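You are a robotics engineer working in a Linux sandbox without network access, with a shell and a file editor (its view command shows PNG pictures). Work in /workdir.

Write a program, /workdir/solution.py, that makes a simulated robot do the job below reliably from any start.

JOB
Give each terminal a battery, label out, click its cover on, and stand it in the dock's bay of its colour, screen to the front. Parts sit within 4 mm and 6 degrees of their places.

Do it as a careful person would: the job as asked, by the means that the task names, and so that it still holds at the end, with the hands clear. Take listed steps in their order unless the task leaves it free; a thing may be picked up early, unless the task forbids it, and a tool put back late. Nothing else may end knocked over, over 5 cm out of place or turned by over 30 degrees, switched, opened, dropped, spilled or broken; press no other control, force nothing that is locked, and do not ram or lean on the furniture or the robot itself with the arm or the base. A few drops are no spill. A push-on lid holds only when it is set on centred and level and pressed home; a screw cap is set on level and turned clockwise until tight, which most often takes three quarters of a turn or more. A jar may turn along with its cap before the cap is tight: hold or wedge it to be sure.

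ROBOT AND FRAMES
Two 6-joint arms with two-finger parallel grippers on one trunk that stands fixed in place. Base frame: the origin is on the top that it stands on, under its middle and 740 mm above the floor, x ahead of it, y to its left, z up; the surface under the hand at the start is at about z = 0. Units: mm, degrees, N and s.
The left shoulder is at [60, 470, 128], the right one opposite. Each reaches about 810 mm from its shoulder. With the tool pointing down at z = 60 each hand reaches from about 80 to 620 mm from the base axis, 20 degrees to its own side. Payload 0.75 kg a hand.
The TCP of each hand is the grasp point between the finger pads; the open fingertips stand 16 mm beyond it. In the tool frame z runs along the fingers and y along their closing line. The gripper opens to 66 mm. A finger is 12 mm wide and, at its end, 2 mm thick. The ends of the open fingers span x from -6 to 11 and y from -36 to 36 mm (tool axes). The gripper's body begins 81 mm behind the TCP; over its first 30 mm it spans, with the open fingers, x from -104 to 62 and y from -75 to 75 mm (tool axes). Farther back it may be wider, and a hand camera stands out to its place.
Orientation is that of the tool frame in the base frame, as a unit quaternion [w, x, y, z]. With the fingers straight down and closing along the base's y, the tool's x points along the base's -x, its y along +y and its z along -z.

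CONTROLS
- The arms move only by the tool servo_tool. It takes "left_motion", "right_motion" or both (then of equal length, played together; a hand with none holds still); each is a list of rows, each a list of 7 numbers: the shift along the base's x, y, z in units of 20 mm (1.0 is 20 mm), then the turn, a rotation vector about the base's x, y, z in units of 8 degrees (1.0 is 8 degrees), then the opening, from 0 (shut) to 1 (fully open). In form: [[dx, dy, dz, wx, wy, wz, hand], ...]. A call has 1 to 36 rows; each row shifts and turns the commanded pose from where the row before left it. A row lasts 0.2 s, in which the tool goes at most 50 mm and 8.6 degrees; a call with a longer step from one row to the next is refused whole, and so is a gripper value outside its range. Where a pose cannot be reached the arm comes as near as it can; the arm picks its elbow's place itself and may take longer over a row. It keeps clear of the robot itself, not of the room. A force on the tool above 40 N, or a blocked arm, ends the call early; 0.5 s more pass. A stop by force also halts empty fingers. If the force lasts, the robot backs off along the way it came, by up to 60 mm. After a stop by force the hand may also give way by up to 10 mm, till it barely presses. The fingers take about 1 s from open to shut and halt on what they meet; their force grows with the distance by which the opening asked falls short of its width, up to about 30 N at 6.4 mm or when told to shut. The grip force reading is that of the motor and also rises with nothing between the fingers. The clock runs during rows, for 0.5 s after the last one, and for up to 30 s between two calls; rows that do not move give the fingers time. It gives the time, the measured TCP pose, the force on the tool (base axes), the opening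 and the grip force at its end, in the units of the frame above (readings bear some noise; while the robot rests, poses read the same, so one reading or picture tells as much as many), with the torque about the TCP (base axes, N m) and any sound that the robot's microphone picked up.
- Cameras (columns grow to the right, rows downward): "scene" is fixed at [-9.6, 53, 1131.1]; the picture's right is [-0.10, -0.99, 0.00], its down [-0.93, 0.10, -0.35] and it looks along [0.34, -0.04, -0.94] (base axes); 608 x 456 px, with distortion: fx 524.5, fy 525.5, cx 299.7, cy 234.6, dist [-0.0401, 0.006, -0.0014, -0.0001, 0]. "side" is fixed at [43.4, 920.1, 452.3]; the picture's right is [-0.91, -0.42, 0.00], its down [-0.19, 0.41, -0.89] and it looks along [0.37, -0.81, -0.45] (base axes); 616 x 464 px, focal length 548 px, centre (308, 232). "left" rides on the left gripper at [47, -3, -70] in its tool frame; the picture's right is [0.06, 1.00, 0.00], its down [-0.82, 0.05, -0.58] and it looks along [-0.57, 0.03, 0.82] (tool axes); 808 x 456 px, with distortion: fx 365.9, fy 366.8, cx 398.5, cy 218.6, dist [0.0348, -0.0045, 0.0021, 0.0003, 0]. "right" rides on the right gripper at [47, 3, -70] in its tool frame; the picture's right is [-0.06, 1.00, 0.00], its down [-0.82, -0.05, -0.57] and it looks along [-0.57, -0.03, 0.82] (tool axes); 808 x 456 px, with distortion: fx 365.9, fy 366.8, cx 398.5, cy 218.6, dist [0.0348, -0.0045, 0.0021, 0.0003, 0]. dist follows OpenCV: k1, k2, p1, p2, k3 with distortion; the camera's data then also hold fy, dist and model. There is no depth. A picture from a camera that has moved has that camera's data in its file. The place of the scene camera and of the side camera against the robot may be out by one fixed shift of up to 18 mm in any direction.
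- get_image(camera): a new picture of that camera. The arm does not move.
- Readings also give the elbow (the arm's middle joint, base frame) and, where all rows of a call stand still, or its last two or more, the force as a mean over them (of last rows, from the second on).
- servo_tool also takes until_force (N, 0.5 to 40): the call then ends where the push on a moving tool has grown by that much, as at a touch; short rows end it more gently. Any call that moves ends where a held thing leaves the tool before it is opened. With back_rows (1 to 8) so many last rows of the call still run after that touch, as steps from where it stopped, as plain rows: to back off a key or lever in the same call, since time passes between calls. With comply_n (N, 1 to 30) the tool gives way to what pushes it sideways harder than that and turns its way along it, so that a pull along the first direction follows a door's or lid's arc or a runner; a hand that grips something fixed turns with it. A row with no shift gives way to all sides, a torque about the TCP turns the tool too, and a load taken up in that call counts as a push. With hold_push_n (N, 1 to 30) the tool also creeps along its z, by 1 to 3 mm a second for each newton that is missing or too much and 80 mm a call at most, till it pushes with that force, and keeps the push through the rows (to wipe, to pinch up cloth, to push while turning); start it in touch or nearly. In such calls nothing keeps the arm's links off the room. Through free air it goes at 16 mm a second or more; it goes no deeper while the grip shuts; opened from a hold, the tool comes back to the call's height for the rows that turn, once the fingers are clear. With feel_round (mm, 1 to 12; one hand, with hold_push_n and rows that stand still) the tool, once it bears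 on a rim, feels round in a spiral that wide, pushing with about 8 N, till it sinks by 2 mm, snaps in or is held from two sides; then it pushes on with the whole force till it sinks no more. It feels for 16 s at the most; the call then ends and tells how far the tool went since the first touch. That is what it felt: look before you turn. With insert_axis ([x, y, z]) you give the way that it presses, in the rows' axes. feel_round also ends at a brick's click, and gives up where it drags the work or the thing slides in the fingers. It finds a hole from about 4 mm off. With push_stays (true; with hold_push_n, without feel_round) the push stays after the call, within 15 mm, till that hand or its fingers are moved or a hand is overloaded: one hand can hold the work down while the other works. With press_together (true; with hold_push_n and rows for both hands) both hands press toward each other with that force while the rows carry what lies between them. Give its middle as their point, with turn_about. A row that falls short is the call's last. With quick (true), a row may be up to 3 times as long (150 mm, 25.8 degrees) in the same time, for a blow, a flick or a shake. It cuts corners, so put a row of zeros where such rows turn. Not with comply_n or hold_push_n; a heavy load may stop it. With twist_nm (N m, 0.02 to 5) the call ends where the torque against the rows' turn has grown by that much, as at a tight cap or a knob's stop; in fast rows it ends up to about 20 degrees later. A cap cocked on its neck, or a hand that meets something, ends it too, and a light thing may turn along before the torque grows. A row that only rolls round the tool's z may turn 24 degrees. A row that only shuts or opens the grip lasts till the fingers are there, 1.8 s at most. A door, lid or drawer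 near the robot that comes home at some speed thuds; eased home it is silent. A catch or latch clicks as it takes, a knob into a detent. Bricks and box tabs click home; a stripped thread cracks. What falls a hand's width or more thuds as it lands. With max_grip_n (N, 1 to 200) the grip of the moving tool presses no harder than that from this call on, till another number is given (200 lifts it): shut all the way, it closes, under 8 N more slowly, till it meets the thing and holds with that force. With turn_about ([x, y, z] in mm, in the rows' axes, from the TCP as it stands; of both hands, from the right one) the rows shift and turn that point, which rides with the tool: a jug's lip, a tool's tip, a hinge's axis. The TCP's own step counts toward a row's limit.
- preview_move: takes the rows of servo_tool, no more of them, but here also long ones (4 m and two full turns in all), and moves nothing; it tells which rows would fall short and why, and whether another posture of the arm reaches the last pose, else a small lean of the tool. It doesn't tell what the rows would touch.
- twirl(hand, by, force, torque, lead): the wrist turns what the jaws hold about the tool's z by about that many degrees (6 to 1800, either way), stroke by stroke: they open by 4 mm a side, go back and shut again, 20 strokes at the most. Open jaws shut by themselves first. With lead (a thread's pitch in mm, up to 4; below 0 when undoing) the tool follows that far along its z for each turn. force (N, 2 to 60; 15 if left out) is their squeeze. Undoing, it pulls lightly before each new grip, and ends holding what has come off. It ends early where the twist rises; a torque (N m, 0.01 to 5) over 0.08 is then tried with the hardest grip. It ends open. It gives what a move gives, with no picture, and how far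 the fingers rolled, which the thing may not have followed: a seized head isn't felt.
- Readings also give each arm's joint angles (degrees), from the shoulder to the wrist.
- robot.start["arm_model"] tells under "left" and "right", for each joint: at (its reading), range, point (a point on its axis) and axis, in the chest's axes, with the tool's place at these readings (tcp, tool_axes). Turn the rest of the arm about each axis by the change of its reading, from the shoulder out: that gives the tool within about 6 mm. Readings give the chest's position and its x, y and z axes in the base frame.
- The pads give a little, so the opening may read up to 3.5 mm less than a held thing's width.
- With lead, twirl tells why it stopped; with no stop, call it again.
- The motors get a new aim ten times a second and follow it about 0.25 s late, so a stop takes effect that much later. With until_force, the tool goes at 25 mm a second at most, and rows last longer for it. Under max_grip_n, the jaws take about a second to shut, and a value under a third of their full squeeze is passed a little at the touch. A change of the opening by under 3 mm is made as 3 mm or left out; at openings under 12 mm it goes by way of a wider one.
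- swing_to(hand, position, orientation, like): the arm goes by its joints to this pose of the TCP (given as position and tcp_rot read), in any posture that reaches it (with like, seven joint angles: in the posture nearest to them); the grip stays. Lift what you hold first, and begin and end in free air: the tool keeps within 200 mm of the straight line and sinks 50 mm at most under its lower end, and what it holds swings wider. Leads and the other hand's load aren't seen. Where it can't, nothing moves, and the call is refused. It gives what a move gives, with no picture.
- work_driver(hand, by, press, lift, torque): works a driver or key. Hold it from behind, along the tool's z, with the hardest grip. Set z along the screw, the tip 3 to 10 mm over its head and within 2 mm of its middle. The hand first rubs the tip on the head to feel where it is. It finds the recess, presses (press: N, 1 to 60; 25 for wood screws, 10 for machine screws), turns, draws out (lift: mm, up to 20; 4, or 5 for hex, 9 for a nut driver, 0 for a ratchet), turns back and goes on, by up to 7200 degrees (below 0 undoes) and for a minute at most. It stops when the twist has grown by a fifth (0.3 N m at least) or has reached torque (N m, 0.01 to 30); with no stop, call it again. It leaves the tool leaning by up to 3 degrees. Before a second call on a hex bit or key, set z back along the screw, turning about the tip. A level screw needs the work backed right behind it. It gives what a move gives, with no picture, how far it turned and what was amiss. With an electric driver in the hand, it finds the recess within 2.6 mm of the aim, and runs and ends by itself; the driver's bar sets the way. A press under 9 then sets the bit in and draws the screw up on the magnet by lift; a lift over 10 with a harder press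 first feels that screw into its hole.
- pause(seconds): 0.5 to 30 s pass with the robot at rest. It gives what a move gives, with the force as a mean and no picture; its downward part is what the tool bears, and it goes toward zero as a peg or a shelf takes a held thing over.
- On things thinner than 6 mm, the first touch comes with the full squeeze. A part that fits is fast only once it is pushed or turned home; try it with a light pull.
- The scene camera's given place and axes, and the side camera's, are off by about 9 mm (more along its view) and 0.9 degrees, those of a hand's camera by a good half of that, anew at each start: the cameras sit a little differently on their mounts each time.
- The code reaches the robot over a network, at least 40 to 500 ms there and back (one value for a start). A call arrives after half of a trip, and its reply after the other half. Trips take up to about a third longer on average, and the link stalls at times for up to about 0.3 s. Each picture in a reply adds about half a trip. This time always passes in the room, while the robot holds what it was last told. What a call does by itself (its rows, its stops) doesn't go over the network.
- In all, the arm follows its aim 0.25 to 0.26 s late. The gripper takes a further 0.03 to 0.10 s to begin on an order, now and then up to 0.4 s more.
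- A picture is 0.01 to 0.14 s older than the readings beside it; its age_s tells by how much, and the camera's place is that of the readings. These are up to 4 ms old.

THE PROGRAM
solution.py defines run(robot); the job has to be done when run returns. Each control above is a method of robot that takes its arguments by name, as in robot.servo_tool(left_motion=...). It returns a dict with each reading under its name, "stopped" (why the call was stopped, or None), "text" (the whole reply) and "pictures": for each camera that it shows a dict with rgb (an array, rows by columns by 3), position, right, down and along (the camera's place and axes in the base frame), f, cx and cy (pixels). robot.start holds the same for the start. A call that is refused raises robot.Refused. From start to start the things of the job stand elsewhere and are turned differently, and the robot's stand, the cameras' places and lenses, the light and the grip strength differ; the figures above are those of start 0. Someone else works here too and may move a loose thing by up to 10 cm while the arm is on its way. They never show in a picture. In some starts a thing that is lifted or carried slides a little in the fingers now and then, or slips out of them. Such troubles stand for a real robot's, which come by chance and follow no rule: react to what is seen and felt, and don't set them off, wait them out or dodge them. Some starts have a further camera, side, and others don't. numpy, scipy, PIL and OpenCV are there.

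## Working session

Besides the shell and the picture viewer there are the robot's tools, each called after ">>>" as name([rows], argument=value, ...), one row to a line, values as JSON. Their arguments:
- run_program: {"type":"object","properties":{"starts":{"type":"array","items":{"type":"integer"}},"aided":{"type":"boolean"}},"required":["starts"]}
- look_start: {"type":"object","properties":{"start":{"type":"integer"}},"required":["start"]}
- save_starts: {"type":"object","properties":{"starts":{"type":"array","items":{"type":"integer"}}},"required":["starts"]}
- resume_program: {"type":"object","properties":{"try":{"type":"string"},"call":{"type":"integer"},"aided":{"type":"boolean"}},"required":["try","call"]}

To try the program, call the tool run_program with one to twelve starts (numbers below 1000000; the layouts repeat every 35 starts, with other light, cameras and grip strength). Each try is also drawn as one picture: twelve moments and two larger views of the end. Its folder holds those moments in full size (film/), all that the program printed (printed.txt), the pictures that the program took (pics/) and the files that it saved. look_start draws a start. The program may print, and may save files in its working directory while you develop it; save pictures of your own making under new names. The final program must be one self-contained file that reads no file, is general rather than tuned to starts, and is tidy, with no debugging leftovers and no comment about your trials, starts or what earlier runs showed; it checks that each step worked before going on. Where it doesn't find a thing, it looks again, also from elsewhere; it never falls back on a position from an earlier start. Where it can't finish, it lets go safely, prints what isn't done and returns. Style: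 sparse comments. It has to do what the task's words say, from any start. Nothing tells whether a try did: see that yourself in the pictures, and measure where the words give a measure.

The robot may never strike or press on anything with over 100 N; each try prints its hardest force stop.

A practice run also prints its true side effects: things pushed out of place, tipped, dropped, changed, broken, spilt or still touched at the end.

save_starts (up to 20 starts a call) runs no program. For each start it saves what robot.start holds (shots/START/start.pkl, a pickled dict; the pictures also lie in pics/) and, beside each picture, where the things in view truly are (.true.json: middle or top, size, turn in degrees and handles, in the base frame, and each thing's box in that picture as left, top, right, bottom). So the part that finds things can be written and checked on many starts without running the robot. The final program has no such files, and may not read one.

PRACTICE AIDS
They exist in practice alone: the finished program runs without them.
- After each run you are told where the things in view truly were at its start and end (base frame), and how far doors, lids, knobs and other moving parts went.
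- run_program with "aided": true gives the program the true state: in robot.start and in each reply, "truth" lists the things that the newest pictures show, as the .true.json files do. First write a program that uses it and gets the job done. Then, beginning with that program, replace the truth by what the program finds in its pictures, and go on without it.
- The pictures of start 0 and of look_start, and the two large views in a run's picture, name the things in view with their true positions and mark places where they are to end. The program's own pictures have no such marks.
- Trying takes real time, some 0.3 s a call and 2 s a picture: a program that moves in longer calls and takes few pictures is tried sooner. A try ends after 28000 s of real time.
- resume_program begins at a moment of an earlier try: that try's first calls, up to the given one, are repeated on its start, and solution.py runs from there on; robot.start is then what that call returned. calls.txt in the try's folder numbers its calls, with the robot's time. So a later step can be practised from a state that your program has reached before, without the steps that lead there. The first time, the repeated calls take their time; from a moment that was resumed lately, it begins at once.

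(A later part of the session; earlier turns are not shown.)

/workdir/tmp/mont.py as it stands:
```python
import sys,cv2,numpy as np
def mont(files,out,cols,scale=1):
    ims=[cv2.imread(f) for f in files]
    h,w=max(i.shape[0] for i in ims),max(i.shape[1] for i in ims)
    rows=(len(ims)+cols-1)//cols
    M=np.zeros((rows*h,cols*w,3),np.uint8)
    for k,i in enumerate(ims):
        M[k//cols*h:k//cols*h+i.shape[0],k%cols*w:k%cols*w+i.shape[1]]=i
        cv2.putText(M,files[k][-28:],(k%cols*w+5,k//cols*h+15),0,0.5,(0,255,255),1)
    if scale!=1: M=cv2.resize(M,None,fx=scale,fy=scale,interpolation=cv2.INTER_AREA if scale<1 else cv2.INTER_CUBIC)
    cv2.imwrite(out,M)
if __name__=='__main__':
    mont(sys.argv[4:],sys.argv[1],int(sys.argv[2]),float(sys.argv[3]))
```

>>> run_program(starts=[148,149,150,151,152,153,154,155,156,157,158,159])

```text
start 148: the program ran to its end; ended at 796 s after 508 calls; force stops 0; side effects: none; picture: runs/044_start148/film.png
truly, at the start (base frame, mm): red terminal middle [330.0, 238.0, 11.0], turned 91.0 degrees; battery pack middle [191.0, 138.0, 9.0], turned 48.0 degrees; yellow terminal middle [416.0, 447.0, 11.0], turned -67.0 degrees; battery pack middle [256.0, -347.0, 9.0], turned -175.0 degrees; green terminal middle [365.0, 55.0, 11.0], turned 45.0 degrees; battery pack middle [322.0, -137.0, 9.0], turned -95.0 degrees; blue terminal middle [400.0, 332.0, 11.0], turned -96.0 degrees; battery pack middle [539.0, -294.0, 9.0], turned -79.0 degrees; battery cover middle [406.0, -85.0, 6.0], turned -11.0 degrees; battery cover middle [411.0, -230.0, 6.0], turned -108.0 degrees; battery cover middle [290.0, -256.0, 6.0], turned -93.0 degrees; battery cover middle [375.0, -365.0, 6.0], turned -43.0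 degrees; terminal leaflet middle [630.0, 354.0, 133.0], turned -89.0 degrees
truly, at the end (base frame, mm): red terminal middle [495.0, 123.0, 92.0], turned 90.0 degrees; battery pack middle [505.0, -148.0, 103.0], turned 89.0 degrees; yellow terminal middle [495.0, 33.0, 92.0], turned 90.0 degrees; battery pack middle [502.0, 33.0, 103.0], turned 90.0 degrees; green terminal middle [495.0, -58.0, 92.0], turned 90.0 degrees; battery pack middle [502.0, -58.0, 103.0], turned 90.0 degrees; blue terminal middle [495.0, -147.0, 92.0], turned 89.0 degrees; battery pack middle [502.0, 123.0, 103.0], turned 90.0 degrees; battery cover middle [511.0, -58.0, 104.0], turned -90.0 degrees; battery cover middle [512.0, 123.0, 104.0], turned -90.0 degrees; battery cover middle [512.0, -147.0, 104.0], turned -91.0 degrees; battery cover middle [512.0, 33.0, 104.0], turned -90.0 degrees; terminal leaflet middle [630.0, 354.0, 133.0], turned -89.0 degrees
the green terminal is not where it was

start 149: the program ran to its end; ended at 761 s after 481 calls; force stops 0; side effects: none; picture: runs/044_start149/film.png
truly, at the start (base frame, mm): red terminal middle [236.0, 273.0, 11.0], turned 108.0 degrees; battery pack middle [184.0, -98.0, 9.0], turned -150.0 degrees; yellow terminal middle [325.0, 507.0, 11.0], turned 62.0 degrees; battery pack middle [266.0, -383.0, 9.0], turned -37.0 degrees; green terminal middle [323.0, 128.0, 11.0], turned -140.0 degrees; battery pack middle [272.0, -29.0, 9.0], turned -81.0 degrees; blue terminal middle [345.0, 376.0, 11.0], turned 90.0 degrees; battery pack middle [454.0, -343.0, 9.0], turned -96.0 degrees; battery cover middle [356.0, -100.0, 6.0], turned -82.0 degrees; battery cover middle [401.0, -214.0, 6.0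], turned -58.0 degrees; battery cover middle [293.0, -197.0, 6.0], turned -98.0 degrees; battery cover middle [354.0, -381.0, 6.0], turned -96.0 degrees; terminal leaflet middle [579.0, 408.0, 133.0], turned -90.0 degrees
truly, at the end (base frame, mm): red terminal middle [445.0, 174.0, 92.0], turned 90.0 degrees; battery pack middle [452.0, 174.0, 103.0], turned 90.0 degrees; yellow terminal middle [445.0, 84.0, 92.0], turned 90.0 degrees; battery pack middle [455.0, 84.0, 103.0], turned 90.0 degrees; green terminal middle [444.0, -8.0, 92.0], turned 90.0 degrees; battery pack middle [452.0, -8.0, 103.0], turned 90.0 degrees; blue terminal middle [445.0, -98.0, 92.0], turned 90.0 degrees; battery pack middle [455.0, -98.0, 103.0], turned 90.0 degrees; battery cover middle [461.0, -8.0, 104.0], turned -90.0 degrees; battery cover middle [461.0, 174.0, 104.0], turned -90.0 degrees; battery cover middle [461.0, -98.0, 104.0], turned -90.0 degrees; battery cover middle [462.0, 84.0, 104.0], turned -90.0 degrees; terminal leaflet middle [579.0, 408.0, 133.0], turned -90.0 degrees

start 150: the program ran to its end; ended at 1072 s after 561 calls; force stops 0; side effects: none; picture: runs/044_start150/film.png
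truly, at the start (base frame, mm): red terminal middle [379.0, 235.0, 11.0], turned 90.0 degrees; battery pack middle [301.0, -151.0, 9.0], turned 60.0 degrees; yellow terminal middle [350.0, 492.0, 11.0], turned 146.0 degrees; battery pack middle [627.0, -412.0, 9.0], turned -46.0 degrees; green terminal middle [311.0, 70.0, 11.0], turned 121.0 degrees; battery pack middle [272.0, -59.0, 9.0], turned 122.0 degrees; blue terminal middle [381.0, 356.0, 11.0], turned 78.0 degrees; battery pack middle [212.0, -408.0, 9.0], turned 21.0 degrees; battery cover middle [402.0, -156.0, 6.0], turned 122.0 degrees; battery cover middle [411.0, -248.0, 6.0], turned -57.0 degrees; battery cover middle [296.0, -269.0, 6.0], turned -121.0 degrees; battery cover middle [436.0, -456.0, 6.0], turned -83.0 degrees; terminal leaflet middle [616.0, 295.0, 133.0], turned -83.0 degrees
truly, at the end (base frame, mm): red terminal middle [495.0, 124.0, 92.0], turned 90.0 degrees; battery pack middle [502.0, 123.0, 103.0], turned 90.0 degrees; yellow terminal middle [498.0, 34.0, 92.0], turned 90.0 degrees; battery pack middle [505.0, -148.0, 103.0], turned 90.0 degrees; green terminal middle [496.0, -56.0, 92.0], turned 90.0 degrees; battery pack middle [503.0, -56.0, 103.0], turned 90.0 degrees; blue terminal middle [495.0, -147.0, 92.0], turned 90.0 degrees; battery pack middle [509.0, 34.0, 103.0], turned 90.0 degrees; battery cover middle [512.0, -56.0, 104.0], turned 90.0 degrees; battery cover middle [511.0, 124.0, 104.0], turned -90.0 degrees; battery cover middle [511.0, -147.0, 104.0], turned -90.0 degrees; battery cover middle [516.0, 34.0, 103.0], turned -90.0 degrees; terminal leaflet middle [616.0, 295.0, 133.0], turned -83.0 degrees
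left arm: stopped in row 5 (left hand): the held thing left the tool; the commanded pose is now the measured one
the yellow terminal does not stand in its bay
the yellow terminal is not where it was

start 151: the program ran to its end; ended at 704 s after 497 calls; force stops 0; side effects: none; picture: runs/044_start151/film.png
truly, at the start (base frame, mm): red terminal middle [327.0, 275.0, 11.0], turned -92.0 degrees; battery pack middle [95.0, -199.0, 9.0], turned -178.0 degrees; yellow terminal middle [303.0, 532.0, 11.0], turned 94.0 degrees; battery pack middle [157.0, -107.0, 9.0], turned 27.0 degrees; green terminal middle [333.0, 111.0, 11.0], turned 146.0 degrees; battery pack middle [316.0, -8.0, 9.0], turned 61.0 degrees; blue terminal middle [386.0, 373.0, 11.0], turned 78.0 degrees; battery pack middle [301.0, -308.0, 9.0], turned -75.0 degrees; battery cover middle [381.0, -80.0, 6.0], turned -83.0 degrees; battery cover middle [268.0, -127.0, 6.0], turned -112.0 degrees; battery cover middle [416.0, -198.0, 6.0], turned -82.0 degrees; battery cover middle [300.0, -413.0, 6.0], turned -47.0 degrees; terminal leaflet middle [631.0, 397.0, 133.0], turned -91.0 degrees
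truly, at the end (base frame, mm): red terminal middle [495.0, 174.0, 92.0], turned 90.0 degrees; battery pack middle [505.0, 83.0, 103.0], turned 90.0 degrees; yellow terminal middle [495.0, 83.0, 92.0], turned 90.0 degrees; battery pack middle [502.0, 174.0, 103.0], turned 90.0 degrees; green terminal middle [495.0, -8.0, 92.0], turned 90.0 degrees; battery pack middle [502.0, -8.0, 103.0], turned 91.0 degrees; blue terminal middle [495.0, -97.0, 92.0], turned 90.0 degrees; battery pack middle [505.0, -98.0, 103.0], turned 90.0 degrees; battery cover middle [511.0, -7.0, 104.0], turned -90.0 degrees; battery cover middle [512.0, -97.0, 104.0], turned -90.0 degrees; battery cover middle [511.0, 174.0, 104.0], turned -90.0 degrees; battery cover middle [512.0, 83.0, 104.0], turned -90.0 degrees; terminal leaflet middle [631.0, 397.0, 133.0], turned -91.0 degrees

start 152: the program ran to its end; ended at 765 s after 461 calls; force stops 0; side effects: none; picture: runs/044_start152/film.png
truly, at the start (base frame, mm): red terminal middle [331.0, 185.0, 11.0], turned 88.0 degrees; battery pack middle [341.0, -144.0, 9.0], turned 95.0 degrees; yellow terminal middle [350.0, 417.0, 11.0], turned -48.0 degrees; battery pack middle [315.0, -568.0, 9.0], turned -21.0 degrees; green terminal middle [278.0, -19.0, 11.0], turned 87.0 degrees; battery pack middle [264.0, -343.0, 9.0], turned -116.0 degrees; blue terminal middle [415.0, 282.0, 11.0], turned -100.0 degrees; battery pack middle [172.0, -265.0, 9.0], turned -5.0 degrees; battery cover middle [339.0, -231.0, 6.0], turned -143.0 degrees; battery cover middle [381.0, -317.0, 6.0], turned -84.0 degrees; battery cover middle [462.0, -403.0, 6.0], turned -100.0 degrees; battery cover middle [350.0, -421.0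, 6.0], turned -102.0 degrees
truly, at the end (base frame, mm): red terminal middle [494.0, 74.0, 92.0], turned 90.0 degrees; battery pack middle [503.0, -108.0, 103.0], turned 90.0 degrees; yellow terminal middle [494.0, -16.0, 92.0], turned 90.0 degrees; battery pack middle [502.0, -17.0, 103.0], turned 90.0 degrees; green terminal middle [496.0, -107.0, 92.0], turned 90.0 degrees; battery pack middle [502.0, 74.0, 103.0], turned 90.0 degrees; blue terminal middle [495.0, -197.0, 92.0], turned 90.0 degrees; battery pack middle [505.0, -197.0, 103.0], turned 90.0 degrees; battery cover middle [512.0, -107.0, 104.0], turned -90.0 degrees; battery cover middle [511.0, 74.0, 104.0], turned 90.0 degrees; battery cover middle [511.0, -197.0, 104.0], turned -90.0 degrees; battery cover middle [511.0, -16.0, 104.0], turned -90.0 degrees; terminal leaflet middle [626.0, 298.0, 133.0], turned -88.0 degrees; steel roller middle [455.0, 725.0, 24.0], turned -90.0 degrees
the cover has moved

start 153: the program ran to its end; ended at 795 s after 498 calls; force stops 0; side effects: none; picture: runs/044_start153/film.png
truly, at the start (base frame, mm): red terminal middle [363.0, 224.0, 11.0], turned 91.0 degrees; battery pack middle [363.0, -23.0, 9.0], turned -37.0 degrees; yellow terminal middle [281.0, 477.0, 11.0], turned 52.0 degrees; battery pack middle [183.0, -391.0, 9.0], turned 105.0 degrees; green terminal middle [343.0, 91.0, 11.0], turned 75.0 degrees; battery pack middle [553.0, -404.0, 9.0], turned -2.0 degrees; blue terminal middle [363.0, 315.0, 11.0], turned 107.0 degrees; battery pack middle [257.0, -181.0, 9.0], turned -141.0 degrees; battery cover middle [398.0, -162.0, 6.0], turned -121.0 degrees; battery cover middle [516.0, -259.0, 6.0],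 turned -69.0 degrees; battery cover middle [275.0, -327.0, 6.0], turned -61.0 degrees; battery cover middle [468.0, -360.0, 6.0], turned -25.0 degrees; terminal leaflet middle [612.0, 322.0, 133.0], turned -84.0 degrees
truly, at the end (base frame, mm): red terminal middle [495.0, 123.0, 92.0], turned 90.0 degrees; battery pack middle [503.0, -57.0, 103.0], turned 91.0 degrees; yellow terminal middle [494.0, 34.0, 92.0], turned 90.0 degrees; battery pack middle [502.0, 35.0, 103.0], turned 90.0 degrees; green terminal middle [496.0, -57.0, 92.0], turned 90.0 degrees; battery pack middle [505.0, -147.0, 103.0], turned 90.0 degrees; blue terminal middle [495.0, -147.0, 92.0], turned 90.0 degrees; battery pack middle [503.0, 123.0, 103.0], turned 90.0 degrees; battery cover middle [512.0, -57.0, 104.0], turned -90.0 degrees; battery cover middle [512.0, 123.0, 104.0], turned -90.0 degrees; battery cover middle [511.0, 34.0, 104.0], turned -90.0 degrees; battery cover middle [512.0, -147.0, 104.0], turned -90.0 degrees; terminal leaflet middle [612.0, 322.0, 133.0], turned -84.0 degrees

start 154: the program ran to its end; ended at 928 s after 595 calls; force stops 0; side effects: none; picture: runs/044_start154/film.png
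truly, at the start (base frame, mm): red terminal middle [319.0, 291.0, 11.0], turned 81.0 degrees; battery pack middle [314.0, -8.0, 9.0], turned 91.0 degrees; yellow terminal middle [430.0, 505.0, 11.0], turned 8.0 degrees; battery pack middle [342.0, 78.0, 9.0], turned 137.0 degrees; green terminal middle [286.0, 193.0, 11.0], turned 81.0 degrees; battery pack middle [208.0, -308.0, 9.0], turned 5.0 degrees; blue terminal middle [285.0, 405.0, 11.0], turned 112.0 degrees; battery pack middle [279.0, -484.0, 9.0], turned 136.0 degrees; battery cover middle [290.0, -87.0, 6.0], turned -62.0 degrees; battery cover middle [397.0, -99.0, 6.0], turned -93.0 degrees; battery cover middle [478.0, -204.0, 6.0], turned -90.0 degrees; battery cover middle [514.0, -327.0, 6.0], turned -45.0 degrees; terminal leaflet middle [635.0, 411.0, 133.0], turned -89.0 degrees
truly, at the end (base frame, mm): red terminal middle [495.0, 172.0, 92.0], turned 90.0 degrees; battery pack middle [502.0, 172.0, 103.0], turned 90.0 degrees; yellow terminal middle [495.0, 82.0, 92.0], turned 90.0 degrees; battery pack middle [502.0, -8.0, 103.0], turned 90.0 degrees; green terminal middle [495.0, -8.0, 92.0], turned 90.0 degrees; battery pack middle [505.0, -97.0, 103.0], turned 90.0 degrees; blue terminal middle [495.0, -96.0, 92.0], turned 90.0 degrees; battery pack middle [505.0, 82.0, 103.0], turned 90.0 degrees; battery cover middle [512.0, -8.0, 104.0], turned -90.0 degrees; battery cover middle [512.0, -96.0, 104.0], turned -90.0 degrees; battery cover middle [512.0, 172.0, 104.0], turned -90.0 degrees; battery cover middle [512.0, 82.0, 104.0], turned -90.0 degrees; terminal leaflet middle [635.0, 411.0, 133.0], turned -89.0 degrees
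right arm: stopped in row 10 (right hand): the held thing left the tool; the commanded pose is now the measured one
the battery has moved
right arm: stopped in row 4 (right hand): the held thing left the tool; the commanded pose is now the measured one
the blue terminal is not where it was

start 155: the program ran to its end; ended at 734 s after 500 calls; force stops 0; side effects: none; picture: runs/044_start155/film.png
truly, at the start (base frame, mm): red terminal middle [254.0, 191.0, 11.0], turned 73.0 degrees; battery pack middle [204.0, -60.0, 9.0], turned 149.0 degrees; yellow terminal middle [311.0, 458.0, 11.0], turned 129.0 degrees; battery pack middle [275.0, -263.0, 9.0], turned 30.0 degrees; green terminal middle [374.0, -35.0, 11.0], turned -85.0 degrees; battery pack middle [238.0, -173.0, 9.0], turned -131.0 degrees; blue terminal middle [426.0, 223.0, 11.0], turned 118.0 degrees; battery pack middle [465.0, -544.0, 9.0], turned -67.0 degrees; battery cover middle [401.0, -151.0, 6.0], turned -16.0 degrees; battery cover middle [482.0, -262.0, 6.0], turned -98.0 degrees; battery cover middle [496.0, -350.0, 6.0], turned -102.0 degrees; battery cover middle [348.0, -424.0, 6.0], turned -128.0 degrees; terminal leaflet middle [629.0, 358.0, 133.0], turned -90.0 degrees
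truly, at the end (base frame, mm): red terminal middle [495.0, 124.0, 92.0], turned 90.0 degrees; battery pack middle [502.0, -58.0, 103.0], turned 90.0 degrees; yellow terminal middle [495.0, 34.0, 92.0], turned 90.0 degrees; battery pack middle [505.0, -148.0, 103.0], turned 90.0 degrees; green terminal middle [495.0, -58.0, 92.0], turned 90.0 degrees; battery pack middle [503.0, 123.0, 103.0], turned 90.0 degrees; blue terminal middle [495.0, -148.0, 92.0], turned 90.0 degrees; battery pack middle [502.0, 34.0, 103.0], turned 90.0 degrees; battery cover middle [512.0, -58.0, 104.0], turned 90.0 degrees; battery cover middle [512.0, 123.0, 104.0], turned -90.0 degrees; battery cover middle [511.0, -148.0, 104.0], turned -90.0 degrees; battery cover middle [511.0, 34.0, 104.0], turned -90.0 degrees; terminal leaflet middle [629.0, 358.0, 133.0], turned -90.0 degrees
the red terminal is not where it was

start 156: the program ran to its end; ended at 867 s after 507 calls; force stops 0; side effects: none; picture: runs/044_start156/film.png
truly, at the start (base frame, mm): red terminal middle [263.0, 173.0, 11.0], turned 87.0 degrees; battery pack middle [138.0, -297.0, 9.0], turned -18.0 degrees; yellow terminal middle [341.0, 441.0, 11.0], turned 132.0 degrees; battery pack middle [306.0, -109.0, 9.0], turned 97.0 degrees; green terminal middle [256.0, 35.0, 11.0], turned 120.0 degrees; battery pack middle [549.0, -479.0, 9.0], turned -120.0 degrees; blue terminal middle [281.0, 282.0, 11.0], turned -79.0 degrees; battery pack middle [189.0, -574.0, 9.0], turned -72.0 degrees; battery cover middle [345.0, -214.0, 6.0], turned -97.0 degrees; battery cover middle [250.0, -264.0, 6.0], turned -97.0 degrees; battery cover middle [437.0, -404.0, 6.0], turned -71.0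 degrees; battery cover middle [264.0, -376.0, 6.0], turned -168.0 degrees; terminal leaflet middle [582.0, 261.0, 133.0], turned -87.0 degrees
truly, at the end (base frame, mm): red terminal middle [445.0, 72.0, 92.0], turned 90.0 degrees; battery pack middle [453.0, 72.0, 103.0], turned 90.0 degrees; yellow terminal middle [445.0, -16.0, 92.0], turned 90.0 degrees; battery pack middle [453.0, -106.0, 103.0], turned 90.0 degrees; green terminal middle [445.0, -106.0, 92.0], turned 90.0 degrees; battery pack middle [455.0, -198.0, 103.0], turned 89.0 degrees; blue terminal middle [445.0, -198.0, 92.0], turned 90.0 degrees; battery pack middle [452.0, -16.0, 103.0], turned 90.0 degrees; battery cover middle [462.0, -106.0, 104.0], turned -90.0 degrees; battery cover middle [462.0, 72.0, 104.0], turned -90.0 degrees; battery cover middle [461.0, -198.0, 104.0], turned -90.0 degrees; battery cover middle [462.0, -16.0, 104.0], turned -90.0 degrees; terminal leaflet middle [582.0, 261.0, 133.0], turned -87.0 degrees; steel roller middle [405.0, 725.0, 24.0], turned -90.0 degrees
the blue terminal is not where it was

start 157: the program ran to its end; ended at 760 s after 504 calls; force stops 0; side effects: none; picture: runs/044_start157/film.png
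truly, at the start (base frame, mm): red terminal middle [250.0, 185.0, 11.0], turned 102.0 degrees; battery pack middle [283.0, -353.0, 9.0], turned 8.0 degrees; yellow terminal middle [287.0, 444.0, 11.0], turned 132.0 degrees; battery pack middle [590.0, -447.0, 9.0], turned 42.0 degrees; green terminal middle [304.0, 0.0, 11.0], turned 35.0 degrees; battery pack middle [278.0, -167.0, 9.0], turned -128.0 degrees; blue terminal middle [413.0, 227.0, 11.0], turned 93.0 degrees; battery pack middle [248.0, -485.0, 9.0], turned -73.0 degrees; battery cover middle [501.0, -317.0, 6.0], turned -24.0 degrees; battery cover middle [383.0, -257.0, 6.0], turned -56.0 degrees; battery cover middle [500.0, -468.0, 6.0], turned 106.0 degrees; battery cover middle [319.0, -593.0, 6.0], turned 14.0 degrees; terminal leaflet middle [638.0, 266.0, 133.0], turned -89.0 degrees
truly, at the end (base frame, mm): red terminal middle [495.0, 74.0, 92.0], turned 90.0 degrees; battery pack middle [503.0, 74.0, 103.0], turned 90.0 degrees; yellow terminal middle [495.0, -16.0, 92.0], turned 90.0 degrees; battery pack middle [502.0, -197.0, 103.0], turned 90.0 degrees; green terminal middle [495.0, -107.0, 92.0], turned 90.0 degrees; battery pack middle [503.0, -107.0, 103.0], turned 90.0 degrees; blue terminal middle [495.0, -197.0, 92.0], turned 90.0 degrees; battery pack middle [503.0, -16.0, 103.0], turned 90.0 degrees; battery cover middle [512.0, 74.0, 104.0], turned -90.0 degrees; battery cover middle [512.0, -107.0, 104.0], turned -90.0 degrees; battery cover middle [511.0, -197.0, 104.0], turned 90.0 degrees; battery cover middle [512.0, -16.0, 104.0], turned 90.0 degrees; terminal leaflet middle [638.0, 266.0, 133.0], turned -89.0 degrees; steel roller middle [455.0, 725.0, 24.0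], turned -90.0 degrees
the red terminal is not where it was

start 158: the program ran to its end; ended at 821 s after 552 calls; force stops 0; side effects: none; picture: runs/044_start158/film.png
truly, at the start (base frame, mm): red terminal middle [306.0, 248.0, 11.0], turned -69.0 degrees; battery pack middle [190.0, 85.0, 9.0], turned 156.0 degrees; yellow terminal middle [257.0, 464.0, 11.0], turned 89.0 degrees; battery pack middle [267.0, -211.0, 9.0], turned -77.0 degrees; green terminal middle [357.0, 109.0, 11.0], turned 56.0 degrees; battery pack middle [315.0, -139.0, 9.0], turned -68.0 degrees; blue terminal middle [391.0, 370.0, 11.0], turned 90.0 degrees; battery pack middle [243.0, -385.0, 9.0], turned 69.0 degrees; battery cover middle [387.0, -51.0, 6.0], turned 36.0 degrees; battery cover middle [414.0, -193.0, 6.0], turned 130.0 degrees; battery cover middle [363.0, -285.0, 6.0], turned -72.0 degrees; battery cover middle [389.0, -388.0, 6.0], turned -87.0 degrees; terminal leaflet middle [629.0, 395.0, 133.0], turned -87.0 degrees
truly, at the end (base frame, mm): red terminal middle [495.0, 174.0, 92.0], turned 90.0 degrees; battery pack middle [502.0, 174.0, 103.0], turned 90.0 degrees; yellow terminal middle [495.0, 84.0, 92.0], turned 90.0 degrees; battery pack middle [505.0, -97.0, 103.0], turned 89.0 degrees; green terminal middle [495.0, -7.0, 92.0], turned 90.0 degrees; battery pack middle [503.0, -7.0, 103.0], turned 90.0 degrees; blue terminal middle [494.0, -96.0, 92.0], turned 90.0 degrees; battery pack middle [505.0, 84.0, 103.0], turned 90.0 degrees; battery cover middle [512.0, -7.0, 104.0], turned 90.0 degrees; battery cover middle [511.0, 174.0, 104.0], turned 90.0 degrees; battery cover middle [511.0, -96.0, 104.0], turned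 -90.0 degrees; battery cover middle [511.0, 84.0, 104.0], turned -90.0 degrees; terminal leaflet middle [629.0, 395.0, 133.0], turned -87.0 degrees
left arm: stopped in row 4 (left hand): the held thing left the tool; the commanded pose is now the measured one
right arm: stopped in row 4 (right hand): the held thing left the tool; the commanded pose is now the measured one

start 159: the program ran to its end; ended at 700 s after 475 calls; force stops 0; side effects: none; picture: runs/044_start159/film.png
truly, at the start (base frame, mm): red terminal middle [339.0, 232.0, 11.0], turned 93.0 degrees; battery pack middle [379.0, -33.0, 9.0], turned 2.0 degrees; yellow terminal middle [334.0, 474.0, 11.0], turned -67.0 degrees; battery pack middle [296.0, 5.0, 9.0], turned 66.0 degrees; green terminal middle [355.0, 99.0, 11.0], turned 82.0 degrees; battery pack middle [224.0, -250.0, 9.0], turned 135.0 degrees; blue terminal middle [387.0, 375.0, 11.0], turned 89.0 degrees; battery pack middle [233.0, -164.0, 9.0], turned -167.0 degrees; battery cover middle [355.0, -143.0, 6.0], turned -109.0 degrees; battery cover middle [413.0, -266.0, 6.0], turned -78.0 degrees; battery cover middle [497.0, -367.0, 6.0], turned -83.0 degrees; battery cover middle [341.0, -426.0, 6.0], turned 141.0 degrees; terminal leaflet middle [631.0, 337.0, 133.0], turned -89.0 degrees
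truly, at the end (base frame, mm): red terminal middle [495.0, 123.0, 92.0], turned 90.0 degrees; battery pack middle [502.0, -56.0, 103.0], turned 90.0 degrees; yellow terminal middle [495.0, 33.0, 92.0], turned 90.0 degrees; battery pack middle [502.0, 124.0, 103.0], turned 90.0 degrees; green terminal middle [495.0, -56.0, 92.0], turned 90.0 degrees; battery pack middle [505.0, 34.0, 103.0], turned 90.0 degrees; blue terminal middle [495.0, -147.0, 92.0], turned 90.0 degrees; battery pack middle [505.0, -147.0, 103.0], turned 90.0 degrees; battery cover middle [511.0, -56.0, 104.0], turned -90.0 degrees; battery cover middle [511.0, 123.0, 104.0], turned -90.0 degrees; battery cover middle [512.0, -147.0, 104.0], turned -90.0 degrees; battery cover middle [511.0, 33.0, 104.0], turned 90.0 degrees; terminal leaflet middle [631.0, 337.0, 133.0], turned -89.0 degrees
```

View /workdir/runs/044_start150/film.png

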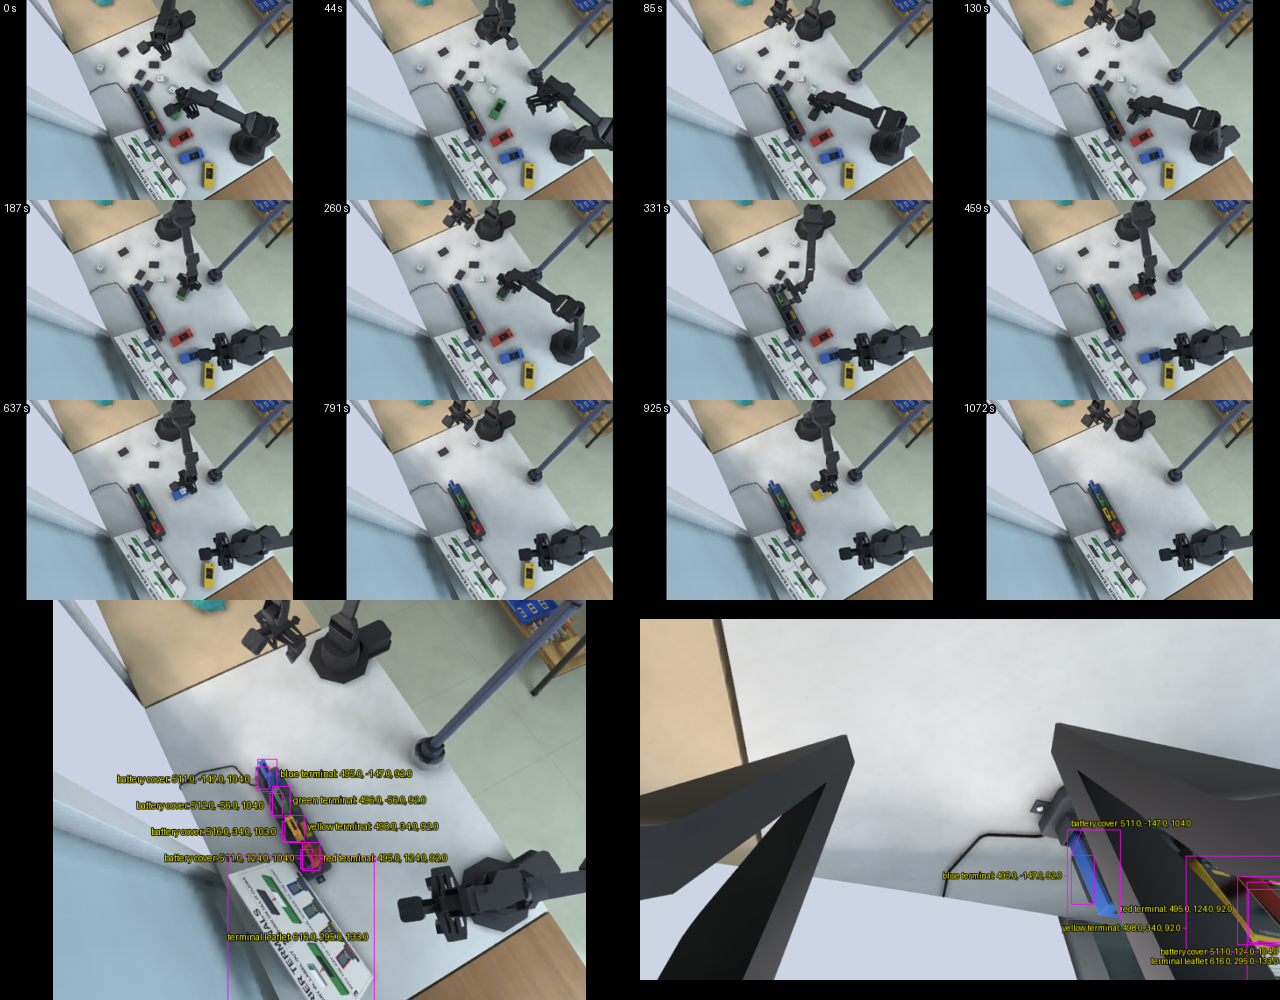

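```bash
cd /workdir; cp solution.py bak/solution_044.py; tail -75 runs/044_start150/calls.txt | cut -c1-200; ls runs/044_start150/pics | tail -30; ls runs/044_start150/pics | wc -l; cat src/dbg.py; cat src/build.sh
```

```text
487 912.1 s get_image
488 914.0 s servo_tool
489 914.5 s get_image
490 916.9 s servo_tool
491 918.8 s servo_tool
492 919.3 s get_image
493 925.0 s servo_tool
494 926.9 s servo_tool
495 927.4 s get_image
496 929.3 s servo_tool
497 929.8 s get_image
498 931.7 s servo_tool
499 932.2 s get_image
500 934.2 s servo_tool
501 934.7 s get_image
502 936.9 s servo_tool
503 937.5 s get_image
504 940.3 s servo_tool
505 942.4 s servo_tool
506 945.3 s servo_tool
507 946.9 s servo_tool
508 948.9 s servo_tool
509 949.5 s get_image
510 951.7 s servo_tool
511 953.5 s servo_tool
512 954.0 s get_image
513 956.1 s servo_tool
514 956.7 s get_image
515 959.2 s servo_tool
516 959.7 s get_image
517 961.6 s servo_tool
518 963.6 s servo_tool
519 964.2 s get_image
520 970.7 s servo_tool
521 979.4 s servo_tool
522 979.9 s get_image
523 982.6 s servo_tool
524 983.1 s get_image
525 985.6 s servo_tool
526 986.1 s get_image
527 988.0 s servo_tool
528 988.5 s get_image
529 991.1 s servo_tool
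530 992.8 s servo_tool
531 995.0 s servo_tool
532 995.6 s get_image
533 1001.1 s servo_tool
534 1012.8 s servo_tool
535 1013.3 s get_image
536 1015.4 s servo_tool
537 1017.0 s servo_tool
538 1017.5 s get_image
539 1019.5 s servo_tool
540 1020.2 s get_image
541 1022.8 s servo_tool
542 1023.3 s get_image
543 1026.2 s servo_tool
544 1026.7 s get_image
545 1029.1 s servo_tool
546 1031.6 s servo_tool
547 1032.0 s get_image
548 1033.9 s servo_tool
549 1035.3 s servo_tool
550 1038.5 s servo_tool
551 1040.9 s servo_tool
552 1041.4 s get_image
553 1043.3 s servo_tool
554 1044.8 s servo_tool
555 1047.4 s servo_tool
556 1053.9 s servo_tool
557 1054.4 s get_image
558 1061.0 s servo_tool
559 1064.9 s servo_tool
560 1065.5 s get_image
561 1071.8 s servo_tool
572_right.json
572_right.png
576_left.json
576_left.png
578_left.json
578_left.png
580_left.json
580_left.png
582_left.json
582_left.png
586_left.json
586_left.png
589_left.json
589_left.png
592_left.json
592_left.png
594_left.json
594_left.png
596_left.json
596_left.png
598_left.json
598_left.png
602_left.json
602_left.png
607_left.json
607_left.png
612_left.json
612_left.png
615_right.json
615_right.png
460


# ================================================================ dev harness
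import pickle, sys, time, traceback
sys.path.insert(0, '/workdir/dev')
from draw import overlay
np.set_printoptions(precision=1, suppress=True, linewidth=200)
_C = type('C', (), dict(inverse=staticmethod(inverse)))
LOG = open('log.txt', 'w')


def log(*a):
    if a[0] == 'reply':
        a[1].reply = a[2]
        return
    print(Tap.n, *a, file=LOG, flush=True)


class Tap:
    n = 0

    def __init__(s, robot):
        s.robot, s.start, s.Refused, s.record = robot, robot.start, robot.Refused, open('calls.pkl', 'wb')
        pickle.dump(s.start, s.record)
        s.truth = s.start.get('truth')

    def __getattr__(s, name):
        def call(**k):
            r = getattr(s.robot, name)(**k)
            Tap.n += 1
            s.truth = r.get('truth', s.truth)
            pickle.dump((name, k, r), s.record)
            s.record.flush()
            odd = {a: b for a, b in r.items() if 'of reach' in a or not a.startswith(('left', 'right', 'chest', 'time_s', 'pictures', 'truth', 'text', 'stop', 'taken')) and b != 'snap'}
            if r.get('stopped') or odd:
                log('REPLY', r.get('stopped'), odd)
            return r
        return call


def snapshot(w):
    r = w.robot
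    w.robot = w.left.robot = w.right.robot = None
    import io
    b = io.BytesIO()
    pickle.dump({'P': w.filter.P.astype(np.float32), 'bays': w.bays,
                 'arms': [{k: v for k, v in vars(a).items() if k not in ('filter', 'eye', 'held', 'reply', 'frames')} | {'eye': a.eye.local, 'held': w.things.index(a.held) if a.held else None} for a in w.arms],
                 'things': [{k: v for k, v in vars(t).items() if k not in ('filter', 'shape', 'parent')} | {'parent': t.parent and t.parent.name} for t in w.things]}, b)
    w.robot = w.left.robot = w.right.robot = r
    open(f'{Tap.n + 1:04d}.state', 'wb').write(b.getvalue())


def resumed(robot, run, n):
    from st import restore
    j = Job(robot)
    restore(type('C', (), dict(terminal_shape=staticmethod(terminal_shape))), j, f'/workdir/runs/{run}/{n:04d}.state')
    return j


_look = World.look


def look(self, arm, *a, **k):
    snapshot(self)
    t0 = time.process_time()
    view = _look(self, arm, *a, **k)
    log('look', arm.name[0], ''.join({True: '+', False: 'x', None: '.'}[t.seen] if t.known else '_' for t in self.things), '%.1fs' % (time.process_time() - t0))
    cv2.imwrite(f'{Tap.n:04d}.jpg', overlay(_C, self, arm, view), [cv2.IMWRITE_JPEG_QUALITY, 85])
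    return view


World.look = look
_init = Setback.__init__
LIMIT = 14


def _count(s, m):
    global LIMIT
    log('SETBACK', m)
    _init(s, m)
    LIMIT -= 1
    if LIMIT < 0:
        raise RuntimeError('too many: ' + m)


Setback.__init__ = _count
_run = run


def run(robot):
    t0 = time.time()
    try:
        (main if 'main' in globals() else _run)(Tap(robot))
    except Exception:
        log(traceback.format_exc()); print(traceback.format_exc().strip().split('\n')[-1])
    print('calls', Tap.n, 'wall %.0f cpu %.0f' % (time.time() - t0, time.process_time()))
#!/bin/bash
# build.sh [extra files...]: core.py = all parts; solution.py = core + extras
cd /workdir/src; cat [a-h]_*.py > core.py; cat core.py "$@" > ../solution.py
```

```bash
cd /workdir/runs/044_start150/pics; ../../../py ../../../tmp/mont.py /workdir/tmp/m.png 2 1 596_left.png 598_left.png 602_left.png 607_left.png 612_left.png 615_right.png; cd /workdir; grep -n "BAY_\|def docked\|def stand_in_bay" src/[a-h]_*.py; ls dev tmp | head -100
```

```text
src/b_models.py:80:BAY_RIM, BAY_FLOOR = 54.5, 24
src/b_models.py:113:    body = ((-50, -185, 0), (34, 185, BAY_FLOOR))
src/b_models.py:114:    edges = [e for y in BAYS for e in outline(rectangle(-40.15, -21.85, y - 26.1, y + 26.1), BAY_FLOOR - 0.2, 'vivid')]
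src/b_models.py:115:    sockets = [((-17, y - 34.75, 0), (17, y + 34.75, BAY_RIM)) for y in BAYS]
src/b_models.py:116:    patches = Blob('vivid', BAY_FLOOR, BAY_FLOOR, [(-31, y, 9, 26) for y in BAYS], range(-45, 46, 3), [0])
src/f_world.py:29:        return self.dock.T @ frame(Y, Z, X, (-10.5, self.bays[terminal.colour], BAY_FLOOR + 68 + height))
src/f_world.py:210:            pixels = view.project(apply(M, box_points((-36, y - 20, BAY_FLOOR), (-26, y + 20, BAY_FLOOR), 5)))[None]
src/h_job.py:228:    def docked(self, terminal):
src/h_job.py:234:    def stand_in_bay(self, arm):
dev:
__pycache__
ba0.py
ba1.py
c0.py
draw.py
dry.py
ed.py
f0.py
final.py
fing.py
fr.py
lg.sh
mc.py
plot.py
r0.py
rp.py
sb.sh
st.py
t_model.py
t_off.py
v0.py
x0.py
x1.py

tmp:
007_start0.pkl
007_start0b.pkl
007_start0bb.pkl
007_start1.pkl
007_start1b.pkl
007_start1bb.pkl
007_start7.pkl
007_start7b.pkl
007_start7bb.pkl
a.png
al.py
b.png
ct.py
d1.txt
d2.py
d2.txt
e.py
ends043.png
foot.py
heard.py
ins.py
jd.pkl
jd.py
jd2.py
low.py
low41.py
m.png
m0.png
m1.png
m2.png
mc0.txt
mc1.txt
mnt.py
mnt2.py
mnt3.py
mnt4.py
mont.py
nf.py
nw.py
o_0_00.jpg
o_0_01.jpg
o_0_02.jpg
o_0_03.jpg
o_0_04.jpg
o_0_05.jpg
o_0_06.jpg
o_0_07.jpg
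o_0_08.jpg
o_0_09.jpg
o_0_10.jpg
o_0_11.jpg
o_0_12.jpg
o_0_13.jpg
o_0_14.jpg
o_0_15.jpg
o_0_16.jpg
o_0_17.jpg
o_0_18.jpg
o_0_19.jpg
o_0_20.jpg
o_0_21.jpg
o_0_22.jpg
o_0_23.jpg
o_0_24.jpg
o_0_25.jpg
o_0_26.jpg
o_0_27.jpg
o_0_28.jpg
o_0_29.jpg
o_0_30.jpg
o_0_31.jpg
o_0_32.jpg
o_0_33.jpg
o_0_34.jpg
```

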